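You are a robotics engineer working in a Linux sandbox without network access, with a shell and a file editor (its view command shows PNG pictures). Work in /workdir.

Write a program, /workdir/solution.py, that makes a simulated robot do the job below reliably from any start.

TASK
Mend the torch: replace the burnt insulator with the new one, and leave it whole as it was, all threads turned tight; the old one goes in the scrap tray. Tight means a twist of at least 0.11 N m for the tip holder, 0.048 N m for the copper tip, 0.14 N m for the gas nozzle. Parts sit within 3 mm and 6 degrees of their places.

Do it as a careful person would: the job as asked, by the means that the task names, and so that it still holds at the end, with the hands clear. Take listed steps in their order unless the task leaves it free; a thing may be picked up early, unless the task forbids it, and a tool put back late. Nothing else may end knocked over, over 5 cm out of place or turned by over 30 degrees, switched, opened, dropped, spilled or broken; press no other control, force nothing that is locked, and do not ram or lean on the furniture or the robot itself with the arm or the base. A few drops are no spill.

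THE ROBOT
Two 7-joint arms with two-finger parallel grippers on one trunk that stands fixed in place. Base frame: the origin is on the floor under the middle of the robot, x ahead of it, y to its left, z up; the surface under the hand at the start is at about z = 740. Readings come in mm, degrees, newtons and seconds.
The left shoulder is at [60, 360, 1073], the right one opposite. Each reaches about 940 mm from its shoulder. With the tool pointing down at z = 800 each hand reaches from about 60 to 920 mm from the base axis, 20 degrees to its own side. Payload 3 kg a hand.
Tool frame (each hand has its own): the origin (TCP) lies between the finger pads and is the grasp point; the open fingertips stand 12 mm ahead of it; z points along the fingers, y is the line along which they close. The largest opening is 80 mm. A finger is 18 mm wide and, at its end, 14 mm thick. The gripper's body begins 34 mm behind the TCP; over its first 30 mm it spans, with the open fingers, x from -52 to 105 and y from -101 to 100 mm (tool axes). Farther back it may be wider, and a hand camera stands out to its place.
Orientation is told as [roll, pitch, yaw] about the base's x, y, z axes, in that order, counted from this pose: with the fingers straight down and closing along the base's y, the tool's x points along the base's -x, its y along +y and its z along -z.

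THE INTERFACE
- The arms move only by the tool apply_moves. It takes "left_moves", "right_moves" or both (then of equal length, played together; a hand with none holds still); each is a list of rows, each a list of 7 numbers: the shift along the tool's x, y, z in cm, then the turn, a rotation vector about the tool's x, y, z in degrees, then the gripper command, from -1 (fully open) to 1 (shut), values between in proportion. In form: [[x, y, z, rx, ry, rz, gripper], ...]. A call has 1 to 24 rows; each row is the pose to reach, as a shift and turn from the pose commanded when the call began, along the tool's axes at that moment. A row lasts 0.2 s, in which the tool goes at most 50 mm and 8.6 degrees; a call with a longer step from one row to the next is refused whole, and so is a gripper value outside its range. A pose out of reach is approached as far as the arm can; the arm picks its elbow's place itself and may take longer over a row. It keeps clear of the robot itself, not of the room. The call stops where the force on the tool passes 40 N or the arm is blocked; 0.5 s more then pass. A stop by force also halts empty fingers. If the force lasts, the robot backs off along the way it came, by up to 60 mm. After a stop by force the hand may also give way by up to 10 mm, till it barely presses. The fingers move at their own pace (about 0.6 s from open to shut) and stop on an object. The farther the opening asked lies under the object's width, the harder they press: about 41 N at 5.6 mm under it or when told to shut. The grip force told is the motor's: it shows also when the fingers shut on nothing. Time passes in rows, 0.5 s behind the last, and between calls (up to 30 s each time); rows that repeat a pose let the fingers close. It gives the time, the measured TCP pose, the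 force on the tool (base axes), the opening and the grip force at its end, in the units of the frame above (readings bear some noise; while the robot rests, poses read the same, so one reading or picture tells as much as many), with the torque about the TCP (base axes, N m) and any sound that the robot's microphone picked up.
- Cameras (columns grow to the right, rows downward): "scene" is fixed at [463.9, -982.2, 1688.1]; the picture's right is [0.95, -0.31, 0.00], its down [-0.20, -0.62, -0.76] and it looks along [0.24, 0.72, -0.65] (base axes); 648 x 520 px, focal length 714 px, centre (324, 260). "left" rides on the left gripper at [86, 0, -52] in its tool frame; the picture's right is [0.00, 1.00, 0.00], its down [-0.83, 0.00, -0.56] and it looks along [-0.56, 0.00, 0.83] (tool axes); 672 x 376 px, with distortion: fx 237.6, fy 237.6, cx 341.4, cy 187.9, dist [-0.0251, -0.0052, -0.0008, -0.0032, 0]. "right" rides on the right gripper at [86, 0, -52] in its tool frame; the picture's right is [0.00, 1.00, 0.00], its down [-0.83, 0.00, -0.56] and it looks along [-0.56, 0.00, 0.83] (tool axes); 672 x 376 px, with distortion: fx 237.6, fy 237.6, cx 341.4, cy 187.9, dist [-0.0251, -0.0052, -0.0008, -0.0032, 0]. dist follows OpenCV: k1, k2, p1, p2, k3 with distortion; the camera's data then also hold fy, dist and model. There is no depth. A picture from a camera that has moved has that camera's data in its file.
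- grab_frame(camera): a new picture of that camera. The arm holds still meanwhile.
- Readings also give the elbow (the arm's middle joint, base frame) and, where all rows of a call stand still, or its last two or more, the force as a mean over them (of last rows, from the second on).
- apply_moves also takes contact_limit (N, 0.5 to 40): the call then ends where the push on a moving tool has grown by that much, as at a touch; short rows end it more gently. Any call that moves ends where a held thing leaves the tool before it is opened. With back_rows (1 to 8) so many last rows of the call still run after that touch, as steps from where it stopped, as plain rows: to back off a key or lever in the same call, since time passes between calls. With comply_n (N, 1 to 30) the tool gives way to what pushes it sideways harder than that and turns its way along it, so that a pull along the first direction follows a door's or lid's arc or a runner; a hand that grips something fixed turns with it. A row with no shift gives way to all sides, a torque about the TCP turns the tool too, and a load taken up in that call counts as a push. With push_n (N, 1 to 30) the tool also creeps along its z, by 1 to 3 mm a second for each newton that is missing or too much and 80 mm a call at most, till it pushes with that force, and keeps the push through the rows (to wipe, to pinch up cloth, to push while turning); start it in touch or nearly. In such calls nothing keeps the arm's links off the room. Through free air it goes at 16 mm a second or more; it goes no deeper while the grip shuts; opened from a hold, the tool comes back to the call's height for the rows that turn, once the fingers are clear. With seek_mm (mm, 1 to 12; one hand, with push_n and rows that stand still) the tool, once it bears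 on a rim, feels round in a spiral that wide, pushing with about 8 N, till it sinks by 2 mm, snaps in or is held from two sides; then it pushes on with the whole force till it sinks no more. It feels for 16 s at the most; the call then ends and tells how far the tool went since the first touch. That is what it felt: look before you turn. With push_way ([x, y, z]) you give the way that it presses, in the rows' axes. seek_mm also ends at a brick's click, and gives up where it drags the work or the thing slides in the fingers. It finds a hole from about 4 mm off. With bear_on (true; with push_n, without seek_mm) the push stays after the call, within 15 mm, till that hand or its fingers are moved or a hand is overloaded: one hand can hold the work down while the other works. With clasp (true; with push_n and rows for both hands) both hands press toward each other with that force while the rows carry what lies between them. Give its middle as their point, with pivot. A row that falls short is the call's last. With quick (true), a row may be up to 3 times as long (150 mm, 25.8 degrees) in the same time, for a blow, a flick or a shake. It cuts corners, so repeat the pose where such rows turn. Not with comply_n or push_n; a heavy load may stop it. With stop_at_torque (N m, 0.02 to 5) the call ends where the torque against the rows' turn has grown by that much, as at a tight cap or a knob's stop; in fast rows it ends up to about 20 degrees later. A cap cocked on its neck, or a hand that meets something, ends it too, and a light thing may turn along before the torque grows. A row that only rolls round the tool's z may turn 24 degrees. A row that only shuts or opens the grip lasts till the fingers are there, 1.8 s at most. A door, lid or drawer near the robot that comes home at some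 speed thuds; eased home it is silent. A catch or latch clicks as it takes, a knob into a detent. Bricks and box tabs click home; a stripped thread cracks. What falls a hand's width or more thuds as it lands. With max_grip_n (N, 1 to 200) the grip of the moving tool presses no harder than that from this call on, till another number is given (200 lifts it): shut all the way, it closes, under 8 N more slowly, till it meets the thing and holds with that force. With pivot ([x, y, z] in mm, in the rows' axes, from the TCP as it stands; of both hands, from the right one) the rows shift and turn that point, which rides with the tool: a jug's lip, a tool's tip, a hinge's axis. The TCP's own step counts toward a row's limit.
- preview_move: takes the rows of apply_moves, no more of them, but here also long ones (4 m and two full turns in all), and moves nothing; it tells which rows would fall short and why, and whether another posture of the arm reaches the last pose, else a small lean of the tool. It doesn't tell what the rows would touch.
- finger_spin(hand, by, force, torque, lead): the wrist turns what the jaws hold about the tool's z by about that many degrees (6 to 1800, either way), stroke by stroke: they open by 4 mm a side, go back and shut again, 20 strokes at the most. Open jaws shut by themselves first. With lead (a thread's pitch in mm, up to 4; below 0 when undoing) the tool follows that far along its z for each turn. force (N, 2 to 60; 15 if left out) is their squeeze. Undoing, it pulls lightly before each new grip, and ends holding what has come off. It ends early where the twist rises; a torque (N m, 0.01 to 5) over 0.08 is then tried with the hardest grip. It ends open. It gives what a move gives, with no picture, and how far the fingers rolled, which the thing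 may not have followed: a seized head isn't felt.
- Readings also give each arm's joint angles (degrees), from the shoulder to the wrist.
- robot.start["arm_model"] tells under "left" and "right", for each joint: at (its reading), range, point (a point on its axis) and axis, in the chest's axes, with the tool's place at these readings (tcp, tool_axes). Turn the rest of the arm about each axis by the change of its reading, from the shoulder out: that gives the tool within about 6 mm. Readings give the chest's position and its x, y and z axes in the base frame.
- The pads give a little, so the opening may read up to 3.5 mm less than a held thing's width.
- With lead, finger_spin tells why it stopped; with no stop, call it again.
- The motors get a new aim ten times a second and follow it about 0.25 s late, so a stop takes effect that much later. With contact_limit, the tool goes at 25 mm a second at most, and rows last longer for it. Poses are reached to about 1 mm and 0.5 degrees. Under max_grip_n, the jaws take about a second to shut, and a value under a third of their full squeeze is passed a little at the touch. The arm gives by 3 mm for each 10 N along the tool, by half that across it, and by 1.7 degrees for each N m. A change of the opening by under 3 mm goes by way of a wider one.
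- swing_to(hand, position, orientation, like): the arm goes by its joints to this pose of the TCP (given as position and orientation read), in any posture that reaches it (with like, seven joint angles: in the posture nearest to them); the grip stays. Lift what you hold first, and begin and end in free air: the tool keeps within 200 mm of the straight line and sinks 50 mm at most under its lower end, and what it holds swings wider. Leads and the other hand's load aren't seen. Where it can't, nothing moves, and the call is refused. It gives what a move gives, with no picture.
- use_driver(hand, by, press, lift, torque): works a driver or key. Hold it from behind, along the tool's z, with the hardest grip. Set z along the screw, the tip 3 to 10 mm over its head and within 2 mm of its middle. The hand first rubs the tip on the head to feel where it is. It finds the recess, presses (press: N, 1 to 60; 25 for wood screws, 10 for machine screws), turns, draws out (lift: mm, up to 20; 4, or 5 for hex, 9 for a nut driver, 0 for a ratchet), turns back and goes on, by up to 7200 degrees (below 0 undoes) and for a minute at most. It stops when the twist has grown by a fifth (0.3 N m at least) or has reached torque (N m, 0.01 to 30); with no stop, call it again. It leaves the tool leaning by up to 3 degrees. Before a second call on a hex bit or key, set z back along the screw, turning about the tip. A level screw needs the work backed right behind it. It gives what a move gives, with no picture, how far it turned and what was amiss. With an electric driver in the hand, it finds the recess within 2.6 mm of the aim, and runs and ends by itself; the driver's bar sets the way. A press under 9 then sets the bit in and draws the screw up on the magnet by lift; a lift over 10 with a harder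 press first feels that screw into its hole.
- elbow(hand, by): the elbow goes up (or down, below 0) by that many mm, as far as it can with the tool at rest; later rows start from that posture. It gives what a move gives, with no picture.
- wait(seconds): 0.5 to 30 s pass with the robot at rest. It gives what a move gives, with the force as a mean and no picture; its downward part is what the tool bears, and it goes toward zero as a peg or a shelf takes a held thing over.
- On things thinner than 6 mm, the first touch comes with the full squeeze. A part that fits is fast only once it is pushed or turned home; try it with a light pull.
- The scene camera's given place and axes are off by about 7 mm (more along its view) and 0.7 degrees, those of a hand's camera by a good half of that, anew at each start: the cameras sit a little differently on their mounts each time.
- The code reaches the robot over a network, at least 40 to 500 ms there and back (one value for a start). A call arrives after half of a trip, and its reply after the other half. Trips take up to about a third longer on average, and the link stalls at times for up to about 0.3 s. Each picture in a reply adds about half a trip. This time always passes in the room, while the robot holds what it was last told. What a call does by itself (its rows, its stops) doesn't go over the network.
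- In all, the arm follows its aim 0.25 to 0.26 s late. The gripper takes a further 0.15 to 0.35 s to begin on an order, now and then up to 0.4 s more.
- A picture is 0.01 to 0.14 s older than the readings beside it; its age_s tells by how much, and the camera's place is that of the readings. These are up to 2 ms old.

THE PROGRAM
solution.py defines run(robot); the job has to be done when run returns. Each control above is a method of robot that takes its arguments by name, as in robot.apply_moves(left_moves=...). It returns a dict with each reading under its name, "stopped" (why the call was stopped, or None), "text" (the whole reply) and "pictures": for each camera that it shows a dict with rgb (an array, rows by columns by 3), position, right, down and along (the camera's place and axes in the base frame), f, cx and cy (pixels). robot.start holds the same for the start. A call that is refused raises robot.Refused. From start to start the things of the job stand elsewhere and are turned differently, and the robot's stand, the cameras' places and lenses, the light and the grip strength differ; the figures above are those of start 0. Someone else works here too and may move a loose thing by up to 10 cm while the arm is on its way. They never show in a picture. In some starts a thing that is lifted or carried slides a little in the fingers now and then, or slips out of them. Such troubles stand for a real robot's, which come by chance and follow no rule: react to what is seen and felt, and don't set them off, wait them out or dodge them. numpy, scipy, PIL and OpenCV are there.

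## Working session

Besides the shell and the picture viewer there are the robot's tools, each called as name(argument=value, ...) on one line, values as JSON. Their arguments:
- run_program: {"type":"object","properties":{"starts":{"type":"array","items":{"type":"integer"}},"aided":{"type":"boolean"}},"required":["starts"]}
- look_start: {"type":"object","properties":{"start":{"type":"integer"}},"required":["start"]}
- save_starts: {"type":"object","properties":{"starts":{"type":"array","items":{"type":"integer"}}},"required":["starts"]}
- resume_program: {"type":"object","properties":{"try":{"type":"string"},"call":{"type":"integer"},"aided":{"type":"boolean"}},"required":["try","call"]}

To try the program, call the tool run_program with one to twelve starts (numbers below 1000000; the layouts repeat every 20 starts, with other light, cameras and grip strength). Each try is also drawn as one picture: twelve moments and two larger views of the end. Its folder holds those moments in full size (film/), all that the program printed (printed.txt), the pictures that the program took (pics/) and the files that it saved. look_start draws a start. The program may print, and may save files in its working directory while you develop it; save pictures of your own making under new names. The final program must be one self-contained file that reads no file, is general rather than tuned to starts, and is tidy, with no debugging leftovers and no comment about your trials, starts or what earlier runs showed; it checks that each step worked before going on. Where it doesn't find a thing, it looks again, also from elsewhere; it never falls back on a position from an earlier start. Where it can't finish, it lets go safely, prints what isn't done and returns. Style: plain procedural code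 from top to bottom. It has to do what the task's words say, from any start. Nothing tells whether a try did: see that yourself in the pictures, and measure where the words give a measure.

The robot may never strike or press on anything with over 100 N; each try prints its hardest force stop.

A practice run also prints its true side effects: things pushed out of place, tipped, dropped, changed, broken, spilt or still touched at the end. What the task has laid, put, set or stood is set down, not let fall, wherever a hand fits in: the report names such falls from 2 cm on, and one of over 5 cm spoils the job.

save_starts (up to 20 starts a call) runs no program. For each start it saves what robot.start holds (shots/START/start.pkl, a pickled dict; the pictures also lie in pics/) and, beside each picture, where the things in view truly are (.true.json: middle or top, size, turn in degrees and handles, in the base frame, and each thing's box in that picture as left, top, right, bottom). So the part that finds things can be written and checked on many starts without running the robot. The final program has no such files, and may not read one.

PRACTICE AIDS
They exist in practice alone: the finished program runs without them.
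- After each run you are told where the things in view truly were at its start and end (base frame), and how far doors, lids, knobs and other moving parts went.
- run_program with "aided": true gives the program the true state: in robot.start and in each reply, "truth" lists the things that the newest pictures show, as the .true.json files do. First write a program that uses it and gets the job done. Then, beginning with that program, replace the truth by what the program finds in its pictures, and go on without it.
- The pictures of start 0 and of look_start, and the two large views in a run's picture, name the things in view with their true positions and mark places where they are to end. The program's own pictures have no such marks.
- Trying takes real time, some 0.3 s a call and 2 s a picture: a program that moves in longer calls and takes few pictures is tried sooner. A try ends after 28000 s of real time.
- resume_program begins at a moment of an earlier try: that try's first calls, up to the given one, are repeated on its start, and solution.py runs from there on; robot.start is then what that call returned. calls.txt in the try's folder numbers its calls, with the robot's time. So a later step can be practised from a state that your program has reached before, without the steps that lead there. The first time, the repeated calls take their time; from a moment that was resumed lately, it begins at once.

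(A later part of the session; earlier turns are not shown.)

```bash
cd /workdir/src && wc -l *.py && cat build.sh && cat a_head.py b_motion.py c_room.py
```

```text
   76 a_head.py
   92 b_motion.py
  169 c_room.py
   49 d_aided.py
  419 d_vision.py
  149 e_handle.py
    7 ed.py
  239 f_torch.py
   41 z_spy.py
 1241 total
cd /workdir/src
case $1 in
 aided) cat a_head.py b_motion.py c_room.py d_aided.py e_handle.py f_torch.py z_spy.py > ../solution.py;;
 dev) cat a_head.py b_motion.py c_room.py d_vision.py e_handle.py f_torch.py $2 z_spy.py > ../solution.py;;
 final) cat a_head.py b_motion.py c_room.py d_vision.py e_handle.py f_torch.py > ../solution.py;;
esac
python -m py_compile ../solution.py
"""Mend the torch: strip it down to its insulator, change that, and build it up again.

Lengths are in mm and angles in degrees, in the robot's base frame. A pose of a hand is its place,
its yaw about the vertical and its pitch about the line along which the fingers close.
"""
import cv2
import numpy as np
from scipy.ndimage import map_coordinates
from scipy.optimize import least_squares
from scipy.spatial import ConvexHull
from scipy.spatial.transform import Rotation

TABLE = 740.0
UP = np.array([0.0, 0.0, 1.0])
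HANDS = ('left', 'right')
SIDE = {'left': 1, 'right': -1}

# outline: (height over the part's foot, radius); grip: height of the TCP over the foot; width: between
# the pads there; seat: height of the foot over the table when the part is on the torch; rights: the
# lean from which it still comes to stand; lead and turns: of its thread.
RING = dict(outline=[(0, 10.1), (11.5, 10.1)], grip=15, width=20.0, seat=78, rights=35)
PARTS = {
    'nozzle': dict(outline=[(0, 14.0), (6, 14.3), (54.5, 14.3), (82.5, 10.6)], grip=59, width=28.0, seat=66, rights=8,
                   lead=2.0, turns=3.0, tints=['copper']),
    'diffuser': dict(outline=[(0, 10.05), (14.6, 10.05)], grip=15, width=20.0, seat=102, rights=30, tints=['pink']),
    'holder': dict(outline=[(0, 9.2), (12, 9.2), (12, 6.5), (28, 6.5), (28, 6.05), (41.4, 6.05), (55.2, 3.15)], grip=26,
                   width=12.6, seat=90, rights=10, lead=1.5, turns=4.0, tints=['copper', 'brass']),
    'burnt': dict(RING, tints=['black']),
    'new': dict(RING, tints=['white']),
}
CARRY_GRIP, HARD_GRIP = 30, 200
STUD_TOP = TABLE + 98
TRAY_HALF = np.array([60.0, 45.0])
TRAY_FLOOR, TRAY_RIM = TABLE + 4, TABLE + 30
CARD_WIDTH, CARD_DEPTH, CARD_HEIGHT = 420.0, 193.0, 265.0

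LINK = {}    # the robot and its newest reply
ARMS = {}    # for each hand: the commanded pose and opening, what it holds, its camera's correction
WORLD = {}   # what is known of the torch, the tray, the leaflet and the table
LOOSE = {}   # for each part on the table: its foot and its axis


class Trouble(Exception):
    """A step that could not be done."""


class Slipped(Trouble):
    """The part in the hand has left the fingers."""


def unit(vector):
    return np.asarray(vector, float) / np.linalg.norm(vector)


def heading(degrees):
    return np.array([np.cos(np.radians(degrees)), np.sin(np.radians(degrees)), 0.0])


def bearing(vector):
    return np.degrees(np.arctan2(vector[1], vector[0]))


def at_height(place, z):
    return np.array([place[0], place[1], z], float)


def apart(a, b):
    return np.hypot(a[0] - b[0], a[1] - b[1])


def length_of(name):
    return PARTS[name]['outline'][-1][0]


def radius_of(name):
    return max(radius for _, radius in PARTS[name]['outline'])


# ---------------------------------------------------------------- moving the arms

def tool_axes(yaw, pitch=0.0):
    return Rotation.from_euler('ZY', [yaw, pitch], degrees=True).as_matrix() @ np.diag([-1.0, 1.0, -1.0])


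def reading(hand, what):
    return np.array(LINK['reply'][hand + '_' + what], float)


def measured_axes(hand):
    turn = Rotation.from_euler('xyz', reading(hand, 'orientation'), degrees=True)
    return turn.as_matrix() @ np.diag([-1.0, 1.0, -1.0])


def adopt_measured_pose(hand):
    arm = ARMS[hand]
    _, pitch, yaw = reading(hand, 'orientation')
    arm.update(place=reading(hand, 'position'), axes=measured_axes(hand), pitch=pitch,
               yaw=arm['yaw'] + (yaw - arm['yaw'] + 180) % 360 - 180)


def play(hand, way, **options):
    """Run the poses (place, yaw, pitch, opening) as one call; tells why it stopped, or None."""
    arm = ARMS[hand]
    rows = [[*(arm['axes'].T @ (place - arm['place']) / 10).tolist(),
             *Rotation.from_matrix(arm['axes'].T @ tool_axes(yaw, pitch)).as_rotvec(degrees=True).tolist(),
             float(np.clip(1 - gap / 40, -1, 1))] for place, yaw, pitch, gap in way]
    reply = LINK['reply'] = LINK['robot'].apply_moves(**{hand + '_moves': rows}, **options)
    stop = reply['stopped'] or ('out of reach' if 'as far as the arm can' in reply['text'] else None)
    before = arm['place']
    place, yaw, pitch, gap = way[-1]
    arm.update(place=np.array(place, float), yaw=yaw, pitch=pitch, axes=tool_axes(yaw, pitch), gap=gap)
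    if stop and "on the row's line" in stop and np.linalg.norm(place - before) > 0.1:
        line = unit(place - before)
        arm['place'] = before + line * (line @ (reading(hand, 'position') - before))
    elif stop or 'push_n' in options:
        adopt_measured_pose(hand)
    if arm['load'] and gap == 0 and ('left the tool' in reply['text'] or reading(hand, 'opening') < 5):
        raise Slipped('the %s slipped from the fingers' % arm['load']['name'])
    return stop


def straight(start, end, step, turn):
    """The rows from one pose (place, yaw, pitch, opening) to another."""
    swing = np.hypot(end[1] - start[1], end[2] - start[2])
    count = max(1, int(np.ceil(max(np.linalg.norm(end[0] - start[0]) / step, swing / turn))))
    return [(*(a + (b - a) * k / count for a, b in zip(start[:3], end[:3])), end[3]) for k in range(1, count + 1)]


def commanded(hand):
    arm = ARMS[hand]
    return arm['place'], arm['yaw'], arm['pitch'], arm['gap']


def move(hand, place=None, yaw=None, pitch=None, gap=None, step=35.0, turn=8.0, **options):
    """Go straight to a pose; what is left out stays as it is."""
    now = commanded(hand)
    goal = tuple(old if new is None else new for old, new in zip(now, (place, yaw, pitch, gap)))
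    way = straight(now, goal, step, turn)
    for first in range(0, len(way), 24):
        stop = play(hand, way[first:first + 24], **options)
        if stop:
            return stop
    return None


def set_gap(hand, gap, **options):
    return play(hand, [(*commanded(hand)[:3], gap)] * 2, **options)


def settle(hand, goal, within=0.8):
    """Bring the measured TCP onto the goal: the joints stop a little short of what they are told."""
    misses = []
    for _ in range(6):
        miss = goal - reading(hand, 'position')
        if np.linalg.norm(miss[:2]) < within and abs(miss[2]) < 1.5:
            break
        misses.append(miss)
        if len(misses) == 3:
            ARMS[hand]['place'] = ARMS[hand]['place'] - np.mean(misses[1:], axis=0)
        _, yaw, pitch, gap = commanded(hand)
        nudge = np.clip(miss, -2.0, 2.0)
        if play(hand, [(goal + share * nudge, yaw, pitch, gap) for share in (0.7, 0.0)]):
            break


def lower_until_touch(hand, z, force=3.0, step=1.2):
    """Sink gently to the height z; tells whether something was met on the way."""
    return move(hand, at_height(ARMS[hand]['place'], z), step=step, contact_limit=force) is not None


# ---------------------------------------------------------------- reach and room

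def shoulder(hand):
    return np.array([60.0, 360.0 * SIDE[hand], 1073.0])


def facing(hand, place):
    """The yaw at which the camera is on the shoulder's side of the place."""
    return bearing(place - shoulder(hand))


def yaw_choices(hand, place, step=10):
    """The yaws that the last joint allows at this place."""
    return facing(hand, place) - SIDE[hand] * np.arange(-100, 191, step)


def spare_reach(hand, place, yaw, pitch):
    along = tool_axes(yaw, pitch)[:, 2]
    span = place - 207 * along - shoulder(hand)
    axial = span @ along
    across = np.linalg.norm(span - axial * along)
    return min(719 - np.hypot(across - 88, axial), apart(place, shoulder(hand)) - 250, SIDE[hand] * place[1] + 230)


def box_points(low, high, spacing):
    """Points on the faces of a box."""
    ticks = [np.linspace(a, b, max(2, int(np.ceil((b - a) / spacing)) + 1)) for a, b in zip(low, high)]
    grid = np.stack(np.meshgrid(*ticks), -1).reshape(-1, 3)
    return grid[(np.isclose(grid, low) | np.isclose(grid, high)).any(1)]


HAND_BODY = np.vstack([box_points((-26, -101, -70), (26, 101, -34), 9), box_points((-32, -101, -150), (32, 101, -70), 30),
                       box_points((-52, -17, -80), (-30, 17, -45), 12), box_points((70, -13, -82), (105, 13, -40), 12),
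                       box_points((-45, -45, -280), (45, 45, -110), 45), box_points((30, -4, -110), (80, 4, -80), 12)])


def finger_points(gap):
    one = np.vstack([box_points((-9, gap / 2, -8), (9, gap / 2 + 14, 12), 7),
                     box_points((-11, gap / 2, -34), (11, gap / 2 + 26, -10), 9)])
    return np.vstack([one, one * [1, -1, 1]])


def part_points(name, foot, axis, around=12):
    """Points on the rims of a part."""
    first = unit(np.cross(axis, (0, 1, 0) if abs(axis[1]) < 0.9 else (1, 0, 0)))
    angles = np.linspace(0, 2 * np.pi, around, endpoint=False)[:, None]
    circle = np.cos(angles) * first + np.sin(angles) * np.cross(axis, first)
    return np.vstack([foot + height * axis + radius * circle for height, radius in PARTS[name]['outline']])


def block(origin, yaw, low, high, lean=0.0, margin=0.0):
    """An obstacle: all within the margin of a box between two corners, in a frame at the origin."""
    axes = Rotation.from_euler('ZY', [yaw, lean], degrees=True).as_matrix()
    low, high = np.array(low, float), np.array(high, float)
    return origin + axes @ (low + high) / 2, axes, (high - low) / 2, margin


def rod(foot, axis, length, radius):
    lean = np.degrees(np.arccos(np.clip(axis[2], -1, 1)))
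    end = min(radius, length) / 2
    return block(foot, bearing(axis), (0, 0, end), (0, 0, length - end), lean, radius)


def stack_top():
    return max([STUD_TOP] + [TABLE + PARTS[name]['seat'] + length_of(name) for name in WORLD['stack']])


def obstacles(skip=()):
    blocks = []
    if 'axis' in WORLD:
        axis, yaw = WORLD['axis'], WORLD['mount']
        blocks += [block(axis, yaw, (30, -41, 0), (151, 41, 12)), block(axis, yaw, (60, -26, 0), (121, 26, 46)),
                   rod(axis + 22 * UP, heading(yaw), 213, 12), block(axis, yaw, (154, -18, 0), (201, 18, 43))]
        if 'stack' not in skip:
            blocks += [rod(axis, UP, PARTS['nozzle']['seat'], 13), rod(axis, UP, PARTS['new']['seat'], 11),
                       rod(axis, UP, STUD_TOP - TABLE, 5)]
            blocks += [rod(axis + PARTS[name]['seat'] * UP, UP, length_of(name), radius_of(name))
                       for name in WORLD['stack']]
    if WORLD.get('tray'):
        (middle, yaw), (x, y), rim = WORLD['tray'], TRAY_HALF, TRAY_RIM - TABLE
        blocks += [block(middle, yaw, low, high) for low, high in (
            ((-x, -y, 0), (x, 4 - y, rim)), ((-x, y - 4, 0), (x, y, rim)),
            ((-x, -y, 0), (4 - x, y, rim)), ((x - 4, -y, 0), (x, y, rim)))]
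    if WORLD.get('card'):
        (foot, yaw), half = WORLD['card'], CARD_WIDTH / 2 + 10
        lean = np.degrees(np.arctan2(CARD_DEPTH / 2, CARD_HEIGHT))
        blocks += [block(foot, yaw, (0, -half, 0), (100, half, np.hypot(CARD_DEPTH / 2, CARD_HEIGHT)), lean),
                   block(foot, yaw, (CARD_DEPTH / 2, -half, 0), (CARD_DEPTH, half, CARD_HEIGHT))]
    return blocks + [rod(*LOOSE[name], length_of(name), radius_of(name)) for name in LOOSE if name not in skip]


def room(points, blocks):
    """How far each of the points is from the nearest obstacle."""
    gaps = np.full(len(points), 300.0)
    for middle, axes, half, margin in blocks:
        outside = np.maximum(np.abs((points - middle) @ axes) - half, 0)
        gaps = np.minimum(gaps, np.linalg.norm(outside, axis=1) - margin)
    return gaps


def clearance(place, yaw, pitch, outer, blocks):
    """The room round the hand in a pose; outer are its fingers and its load, which may come down to the table."""
    points = place + np.vstack([HAND_BODY, outer]) @ tool_axes(yaw, pitch).T
    return min(room(points, blocks).min(), points[:len(HAND_BODY), 2].min() - TABLE)


def best_pose(hand, poses, gap, blocks, wish=25.0):
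    """Of the poses (place, yaw, pitch, cost), the one in reach with the most room: (worth, place, yaw, pitch)."""
    fingers, best = finger_points(gap), None
    for place, yaw, pitch, cost in sorted(poses, key=lambda pose: pose[3]):
        if best and wish - cost <= best[0]:
            break
        if spare_reach(hand, place, yaw, pitch) < 5:
            continue
        free = clearance(place, yaw, pitch, fingers, blocks)
        worth = min(free, wish) - cost - 3 * max(0.0, 10 - free)
        if free > 3 and (best is None or worth > best[0]):
            best = (worth, place, yaw, pitch)
    return best


def travel(hand, place, yaw, pitch=0.0, gap=None):
    """Go up as far as the things on the way need, across, and down to the pose."""
    arm = ARMS[hand]
    now = commanded(hand)
    gap = arm['gap'] if gap is None else gap
    outer = finger_points(PARTS[arm['load']['name']]['width'] if arm['load'] else max(gap, arm['gap']))
    if arm['load']:
        outer = np.vstack([outer, part_points(**arm['load'])])
    blocks, options = obstacles(), []
    for z in min(now[0][2], place[2]) + np.arange(0, 400, 15):
        first, last = (at_height(end, max(z, end[2])) for end in (now[0], place))
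        way = straight((first, *now[1:]), (last, yaw, pitch, gap), 15, 10)
        if options and min(spare_reach(hand, *pose[:3]) for pose in way) < 0:
            break
        options.append((min(clearance(*pose[:3], outer, blocks) for pose in way), first, last))
        if options[-1][0] >= 18:
            break
    free, first, last = max(options, key=lambda option: option[0])
    if free < 4:
        raise Trouble('there is no free way for the %s hand' % hand)
    step = 25.0 if arm['load'] else 40.0
    stop = move(hand, first, step=step) if first[2] > now[0][2] + 3 else None
    stop = stop or move(hand, last, yaw, pitch, gap, step=step)
    if last[2] > place[2]:
        stop = stop or move(hand, place, step=step)
    if stop and np.linalg.norm(reading(hand, 'position') - place) > 10:
        raise Trouble('the %s hand did not get through: %s' % (hand, stop))


def rest(hand):
    """Take the hand up and out of the other one's way."""
    travel(hand, np.array([400.0, 480.0 * SIDE[hand], 1100.0]), 0.0, gap=60.0)


def free_spot(hands, near):
    """A place on the table, in easy reach of the hands, with room to pick a part up there again."""
    spots = WORLD['table']
    easy = np.ones(len(spots), bool)
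    for hand in hands:
        distance = np.linalg.norm((spots - shoulder(hand))[:, :2], axis=1)
        easy &= (distance > 380) & (distance < 720) & (SIDE[hand] * spots[:, 1] > -130)
    spots = spots[easy]
    blocks = obstacles()
    free = np.minimum(room(spots + 10 * UP, blocks), room(spots + 60 * UP, blocks) - 35)
    worth = np.minimum(free, 105) - 0.15 * np.linalg.norm((spots - near)[:, :2], axis=1)
    return spots[np.argmax(worth)]
```

```bash
cd /workdir/src && cat e_handle.py f_torch.py z_spy.py
```

```text
# ---------------------------------------------------------------- picking up and setting down

def holds(hand, name):
    return abs(float(reading(hand, 'opening')) - PARTS[name]['width']) < 3.0


def take_load(hand, name, foot, axis):
    axes = measured_axes(hand)
    ARMS[hand]['load'] = dict(name=name, foot=axes.T @ (foot - reading(hand, 'position')), axis=axes.T @ axis)


def grasp_pose(hand, name):
    """The best pose in which the hand can close on a part that stands on the table."""
    foot, _ = LOOSE[name]
    poses = []
    for pitch in (0, 6, -6, 12, -12, 18, -18, 24, 30, 36, 42):
        tips = 12 * np.cos(np.radians(pitch)) + 9 * abs(np.sin(np.radians(pitch)))
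        place = foot + max(PARTS[name]['grip'], tips + 2.5) * UP
        poses += [(place, yaw, pitch, 0.5 * abs(pitch) + 8 * bool(pitch) + 0.03 * abs(yaw - facing(hand, place)))
                  for yaw in yaw_choices(hand, place)]
    return best_pose(hand, poses, PARTS[name]['width'] + 14, obstacles(skip=[name]))


def pick_up(hand, name):
    """Take a part from the table; False where this hand cannot get at it."""
    part = PARTS[name]
    for _ in range(6):
        pose = grasp_pose(hand, name)
        if pose is None:
            return False
        _, place, yaw, pitch = pose
        before, _ = LOOSE[name]
        travel(hand, at_height(place, before[2] + length_of(name) + 45), yaw, pitch, gap=part['width'] + 30)
        sight(hand, name)
        shift = LOOSE[name][0] - before
        if np.linalg.norm(shift) > 4:
            print('MOVED', name, shift)
            continue
        place = place + shift
        over = at_height(place, before[2] + length_of(name) + 20)
        if apart(ARMS[hand]['place'], over) > 10:
            travel(hand, over + 25 * UP, yaw, pitch)
        move(hand, over, gap=part['width'] + 14)
        settle(hand, over, 2.0)
        if move(hand, place, step=4, contact_limit=5):
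            move(hand, over)
            continue
        settle(hand, place, 1.2)
        set_gap(hand, 0, max_grip_n=CARRY_GRIP)
        if holds(hand, name):
            take_load(hand, name, *LOOSE.pop(name))
            move(hand, place + 30 * UP, step=10); sight_load(hand)
            return True
        set_gap(hand, part['width'] + 14)
        move(hand, over)
    raise Trouble('the %s could not be picked up' % name)


def let_go(hand):
    """Open the fingers a little and lift them clear of the part."""
    arm = ARMS[hand]
    name = arm['load']['name']
    top = (arm['place'] + part_points(**arm['load']) @ arm['axes'].T)[:, 2].max()
    set_gap(hand, PARTS[name]['width'] + 12)
    arm['load'] = None
    move(hand, at_height(arm['place'], top + 40), step=15)


def lowest_point(load, yaw, pitch):
    return (part_points(**load) @ tool_axes(yaw, pitch).T)[:, 2].min()


def set_down_pose(hand, spots, leans):
    """The best pose that puts the foot of the held part on one of the spots (place, cost)."""
    load = ARMS[hand]['load']
    upright = -np.degrees(np.arctan2(-load['axis'][0], -load['axis'][2]))
    poses = []
    for spot, cost in spots:
        for lean in leans:
            pitch = upright + lean
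            drop = lowest_point(load, 0, pitch)
            for yaw in yaw_choices(hand, spot, 15):
                place = at_height(spot - tool_axes(yaw, pitch) @ load['foot'], spot[2] - drop)
                poses.append((place, yaw, pitch, cost + 0.6 * abs(lean) + 0.03 * abs(yaw - facing(hand, spot))))
    return best_pose(hand, poses, PARTS[load['name']]['width'] + 12, obstacles())


def set_down(hand, place):
    """From above the place, sink until the held part stands, and let it go."""
    move(hand, place + 8 * UP, step=5, contact_limit=4)
    if not lower_until_touch(hand, place[2] - 12):
        raise Trouble('found nothing to set the part on')
    let_go(hand)


def park(hand, hands=None):
    """Stand the held part on a free spot of the table."""
    name = ARMS[hand]['load']['name']
    spot = free_spot(hands or [hand], WORLD['axis'])
    _, place, yaw, pitch = set_down_pose(hand, [(spot, 0)], [0])
    travel(hand, place + 30 * UP, yaw, pitch)
    sight_load(hand)
    set_down(hand, place)
    LOOSE[name] = (spot, UP)
    sight(hand, name)


def fetch(hand, name):
    """Get a part into the hand, held along the fingers."""
    if not pick_up(hand, name):
        rest(hand)
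        if not pick_up(other(hand), name):
            raise Trouble('the %s is out of reach' % name)
        park(other(hand), HANDS)
        rest(other(hand))
        pick_up(hand, name)
    if abs(ARMS[hand]['pitch']) > 2:
        park(hand)
        pick_up(hand, name)


def tray_pose(hand):
    middle, yaw = WORLD['tray']
    spots = [(at_height(middle + x * heading(yaw) + y * heading(yaw + 90), TRAY_FLOOR), 0.15 * np.hypot(x, y))
             for x in (0, -16, 16, -32, 32) for y in (0, -18, 18)]
    return set_down_pose(hand, spots, (0, 8, -8, 16, 24, 30))


def scrap(hand):
    """Set the held burnt insulator down in the tray."""
    for _ in range(5):
        pose = tray_pose(hand)
        if pose is None:
            park(hand, HANDS)
            rest(hand)
            pick_up(other(hand), 'burnt')
            scrap(other(hand))
            rest(other(hand))
            return
        _, place, yaw, pitch = pose
        travel(hand, place + 90 * UP, yaw, pitch)
        before, _ = WORLD['tray']
        sight_tray(hand)
        if apart(before, WORLD['tray'][0]) < 5 and apart(ARMS[hand]['place'], place) < 5:
            set_down(hand, place)
            look(hand)
            return


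# ---------------------------------------------------------------- work on the torch

def on_axis(z):
    return at_height(WORLD['axis'], z)


def seated_grip(name):
    return TABLE + PARTS[name]['seat'] + PARTS[name]['grip']


def stroke_ends(hand):
    """The lowest and the highest yaw between which the hand can turn freely on the torch."""
    place, blocks, fingers = on_axis(seated_grip('holder')), obstacles(skip=['stack']), finger_points(40)
    ends = []
    for way in (-1, 1):
        yaw = facing(hand, place) + 30 * way
        while abs(yaw - facing(hand, place)) < 89 and clearance(place, yaw + 10 * way, 0, fingers, blocks) > 12:
            yaw += 10 * way
        ends.append(yaw)
    return ends


def reach_onto_torch(hand, name, z, yaw):
    """Come down over the torch with open fingers, to the height z."""
    over = on_axis(stack_top() + 35)
    travel(hand, over, yaw, gap=PARTS[name]['width'] + 16)
    settle(hand, over, 2.0)
    if move(hand, on_axis(z), step=5, contact_limit=6):
        move(hand, over)
        raise Trouble('the fingers met something on the way to the ' + name)
    settle(hand, on_axis(z), 1.2)


def feel_axis(hand):
    """Pinch the nozzle from two sides: each time the fingers draw the TCP onto its middle."""
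    z, ahead = seated_grip('nozzle'), facing(hand, WORLD['axis'])
    reach_onto_torch(hand, 'nozzle', z, ahead + 45)
    for yaw in (ahead + 45, ahead - 45):
        move(hand, on_axis(z), yaw, turn=22)
        set_gap(hand, 0, max_grip_n=HARD_GRIP)
        if not holds(hand, 'nozzle'):
            raise Trouble('the nozzle is not between the fingers')
        across = heading(yaw + 90)
        shift_axis(across * (across @ (reading(hand, 'position') - WORLD['axis'])))
        set_gap(hand, PARTS['nozzle']['width'] + 12)
    note('axis', WORLD['axis'])


def stroke(hand, name, z, start, end, **options):
    """Open, turn the hand to the start, shut at the height z, and turn to the end along the thread."""
    part = PARTS[name]
    opened = (*commanded(hand)[:3], part['width'] + 9)
    ready = (on_axis(z), start, 0.0, part['width'] + 9)
    shut = (*ready[:3], 0.0)
    turned = (on_axis(z + part['lead'] * (end - start) / 360), end, 0.0, 0.0)
    return play(hand, [opened] * 2 + straight(opened, ready, 10, 23) + [shut] * 2 + straight(shut, turned, 10, 23),
                max_grip_n=HARD_GRIP, **options)


def comes_off(hand):
    """Pull lightly: a part that is off its thread rises with the hand."""
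    place, before = ARMS[hand]['place'], reading(hand, 'position')[2]
    move(hand, place + 5 * UP, step=1.7)
    if reading(hand, 'position')[2] - before > 2.5 and reading(hand, 'ft_force')[2] > -4:
        return True
    move(hand, place)
    return False


def lift_off(hand, name, foot):
    """Draw the held part straight up off the torch."""
    take_load(hand, name, on_axis(foot), UP)
    WORLD['stack'].remove(name)
    rise = stack_top() + 22 - foot
    if move(hand, on_axis(ARMS[hand]['place'][2] + rise), step=5, contact_limit=12):
        raise Trouble('the %s does not come off' % name)


def unscrew(hand, name):
    part = PARTS[name]
    z, turned = seated_grip(name), 0.0
    low, high = stroke_ends(hand)
    if apart(ARMS[hand]['place'], WORLD['axis']) > 5 or ARMS[hand]['place'][2] > z + 5:
        reach_onto_torch(hand, name, z, low)
    while turned < 360 * (part['turns'] + 3):
        stop = stroke(hand, name, z + part['lead'] * turned / 360, low, high)
        if stop or not holds(hand, name):
            raise Trouble('could not turn the ' + name)
        turned += high - low
        if turned > 360 * (part['turns'] - 0.6) and comes_off(hand):
            note(name, 'off after', turned)
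            lift_off(hand, name, reading(hand, 'position')[2] - part['grip'])
            return
    raise Trouble('the %s does not come off its thread' % name)


def pull_off(hand, name):
    reach_onto_torch(hand, name, seated_grip(name), facing(hand, WORLD['axis']))
    set_gap(hand, 0, max_grip_n=CARRY_GRIP)
    if not holds(hand, name):
        raise Trouble('the %s is not between the fingers' % name)
    lift_off(hand, name, TABLE + PARTS[name]['seat'])


def slide_on(hand, name, foot, yaw):
    """Lower the held part over the torch until its foot is at the given height."""
    below = tool_axes(yaw) @ ARMS[hand]['load']['foot']
    top = stack_top()
    travel(hand, on_axis(top + 22) - below, yaw)
    sight_load(hand)
    over = on_axis(top + 4) - below
    move(hand, over, step=5)
    settle(hand, over)
    lower_until_touch(hand, foot - below[2] - 6, force=4, step=2.0)
    note(name, 'foot at', round(reading(hand, 'position')[2] + below[2], 1), 'for', foot)
    if reading(hand, 'position')[2] + below[2] > foot + 3:
        play(hand, [commanded(hand)] * 2, push_n=8, seek_mm=3)
        note(name, 'after seek', round(reading(hand, 'position')[2] + below[2], 1))
    look(hand)


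def put_on(hand, name):
    fetch(hand, name)
    slide_on(hand, name, TABLE + PARTS[name]['seat'], facing(hand, WORLD['axis']))
    let_go(hand)
    WORLD['stack'].append(name)
    look(hand)


def mean_twist(hand):
    twists = [reading(hand, 'wrist_torque')[2]]
    for _ in range(2):
        LINK['reply'] = LINK['robot'].wait(seconds=0.5)
        twists.append(reading(hand, 'wrist_torque')[2])
    return np.mean(twists)


def turn_tight(hand, twist, last_yaw, times):
    """Turn the gripped part on in small steps until it has resisted with this twist so many times."""
    while ARMS[hand]['yaw'] > last_yaw:
        move(hand, yaw=ARMS[hand]['yaw'] - 2.5)
        if reading(hand, 'wrist_torque')[2] > 0.7 * twist and mean_twist(hand) > twist:
            times -= 1
            if not times:
                return True
    return False


def leave_torch(hand, name):
    set_gap(hand, PARTS[name]['width'] + 14)
    move(hand, on_axis(stack_top() + 40), step=15)


def screw_on(hand, name):
    part = PARTS[name]
    fetch(hand, name)
    low, high = stroke_ends(hand)
    slide_on(hand, name, TABLE + part['seat'] + part['lead'] * part['turns'], high)
    z = reading(hand, 'position')[2] - 1.0
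    move(hand, on_axis(z - part['lead'] * (high - low) / 360), low, turn=15)
    if comes_off(hand):
        raise Trouble('the thread of the %s has not taken' % name)
    turned = high - low
    ARMS[hand]['load'] = None
    WORLD['stack'].append(name)
    while turned < 360 * (part['turns'] + 2):
        stop = stroke(hand, name, z - part['lead'] * turned / 360, high, low, stop_at_torque=0.1)
        turned += high - ARMS[hand]['yaw']
        if stop:
            break
    note(name, 'turned', turned)
    look(hand)


def tighten_nozzle(hand):
    low, high = stroke_ends(hand)
    stroke(hand, 'nozzle', seated_grip('nozzle'), high, high)
    note('nozzle tight', turn_tight(hand, 0.22, low, 2))
    leave_torch(hand, 'nozzle')
    look(hand)


def tighten_holder(hand):
    """The pads slip on the round neck, so take the hexagon, with the hand leaning back to clear the tip."""
    leave_torch(hand, 'holder')
    ahead = facing(hand, WORLD['axis'])
    place = on_axis(TABLE + PARTS['holder']['seat'] + 16.5)
    back = -heading(ahead + 45)
    travel(hand, place + 70 * UP + 45 * back, ahead + 45, -47.0, gap=30)
    move(hand, place + 22 * (UP + back), step=10)
    settle(hand, place + 22 * (UP + back), 1.5)
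    if move(hand, place, step=3, contact_limit=5):
        raise Trouble('the fingers met something on the way to the hexagon')
    settle(hand, place, 1.2)
    set_gap(hand, 0, max_grip_n=HARD_GRIP)
    look(hand)
    note('holder tight', turn_tight(hand, 0.16, ahead - 45, 3), ahead + 45 - ARMS[hand]['yaw'])
    set_gap(hand, 30)
    move(hand, place + 70 * UP - 45 * heading(ARMS[hand]['yaw']), step=12)
    look(hand)


def tighten_tip(hand):
    ahead, z = facing(hand, WORLD['axis']), seated_grip('holder') + 17
    reach_onto_torch(hand, 'holder', z, ahead + 30)
    set_gap(hand, 0, max_grip_n=HARD_GRIP)
    note('tip tight', turn_tight(hand, 0.07, ahead - 30, 3), ahead + 30 - ARMS[hand]['yaw'])
    leave_torch(hand, 'holder')
    look(hand)


def run(robot):
    LINK.update(robot=robot, reply=robot.start)
    WORLD.update(stack=['burnt', 'holder', 'diffuser', 'nozzle'])
    for hand in HANDS:
        ARMS[hand] = dict(yaw=0.0, gap=80.0, load=None, fix=np.zeros(8))
        adopt_measured_pose(hand)
    try:
        hand = survey()
        feel_axis(hand)
        unscrew(hand, 'nozzle'); sight_load(hand); park(hand)
        pull_off(hand, 'diffuser'); sight_load(hand); park(hand)
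        unscrew(hand, 'holder'); sight_load(hand); park(hand)
        pull_off(hand, 'burnt'); sight_load(hand); scrap(hand)
        put_on(hand, 'new')
        screw_on(hand, 'holder')
        tighten_holder(hand)
        tighten_tip(hand)
        put_on(hand, 'diffuser')
        screw_on(hand, 'nozzle')
        tighten_nozzle(hand)
        rest(hand)
        print('DONE')
    except Trouble as e:
        print('TROUBLE', e)
        for hand in HANDS: take_picture(hand)
        robot.grab_frame(camera='scene')


# ---------------------------------------------------------------- dev logging
import sys as _sys, json as _json, pickle as _pickle
_job = run
_NAMES = {'nozzle': 'gas nozzle', 'diffuser': 'gas diffuser', 'holder': 'tip holder', 'burnt': 'burnt insulator', 'new': 'new insulator'}
class _Spy:
    def __init__(s, robot): s.r = robot; s.start = robot.start; s.Refused = robot.Refused; s.n = 0; s.h = "right"; s.log = open('log.txt', 'w'); s.shots = []
    def __getattr__(s, name):
        def call(**kw):
            f = _sys._getframe(1); chain = []
            while f and f.f_code.co_name not in ('run', '<module>'):
                if f.f_code.co_name not in ('play', 'move', 'take_picture', 'look'): chain.append(f.f_code.co_name)
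                f = f.f_back
            where = '<'.join(chain[:3])
            r = getattr(s.r, name)(**kw); s.n += 1
            if name == 'grab_frame':
                T = r.get('truth', [])
                s.log.write('%3d PIC %s %s | %s\n' % (s.n, kw['camera'], where, '; '.join('%s %s y%d t%s' % (t['name'].split()[0][0] + t['name'].split()[-1][:3], [int(a) for a in t['centre']], t['yaw'], t['tilt']) for t in T if t['name'] not in ('scrap', 'leaflet'))))
                c = kw['camera']
                load = ARMS.get(c, {}).get('load'); t = load and {t['name']: t for t in T}.get(_NAMES[load['name']])
                if t:
                    R = measured_axes(c); d = R.T @ (t['centre'] - reading(c, 'position')) - load['foot'] - load['axis'] * {'holder': 14, 'nozzle': 41.5, 'diffuser': 7.5}.get(load['name'], 6)
                    lean = t['tilt'] - np.degrees(np.arccos(min(1, (R @ load['axis'])[2])))
                    if np.linalg.norm(d) > 2.2 or abs(lean) > 2.5: print('SLID', load['name'], d, round(lean), 'pic', s.n)
                s.shots.append(dict(n=s.n, camera=c, where=where, truth=T, reply={k: v for k, v in LINK['reply'].items() if k not in ('pictures', 'text', 'arm_model', 'truth')}, world=_pickle.loads(_pickle.dumps((WORLD, LOOSE))), arm=_pickle.loads(_pickle.dumps(ARMS.get(c))), stack=list(WORLD.get('stack', [])), axis=WORLD.get('axis')))
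                _pickle.dump(s.shots, open('shots.pkl', 'wb'))
            elif name != 'preview_move':
                h = kw.get('hand') or ('left' if 'left_moves' in kw else 'right' if 'right_moves' in kw else s.h); s.h = h
                extra = [l[:220] for l in r['text'].split('\n') if not l.startswith(('left_', 'right_', 'chest', 'time', 'right joints', 'left joints', 'stops so far')) and l != r['stopped']]
                s.log.write('%3d %.0f %s %s %s %s F%s T%.2f op%s/%.0f %s %s\n' % (s.n, r['time'], h[0], where, r[h + '_position'], r[h + '_orientation'], r[h + '_ft_force'], r[h + '_wrist_torque'][2], r[h + '_opening'], r[h + '_finger_force'], (r['stopped'] or '').replace('stopped in ', '').replace('the force on the tool', 'F').replace('(%s hand)' % h, '')[:60], extra or ''))
            s.log.flush()
            return r
        return call
def run(robot):
    spy = _Spy(robot)
    import builtins
    globals()['print'] = lambda *a: (spy.log.write('   # ' + ' '.join(map(str, a)) + '\n'), builtins.print(*a))
    globals()['note'] = lambda *a: spy.log.write('   # ' + ' '.join(map(str, a)) + '\n')
    np.set_printoptions(precision=1, suppress=True)
    _job(spy)
```

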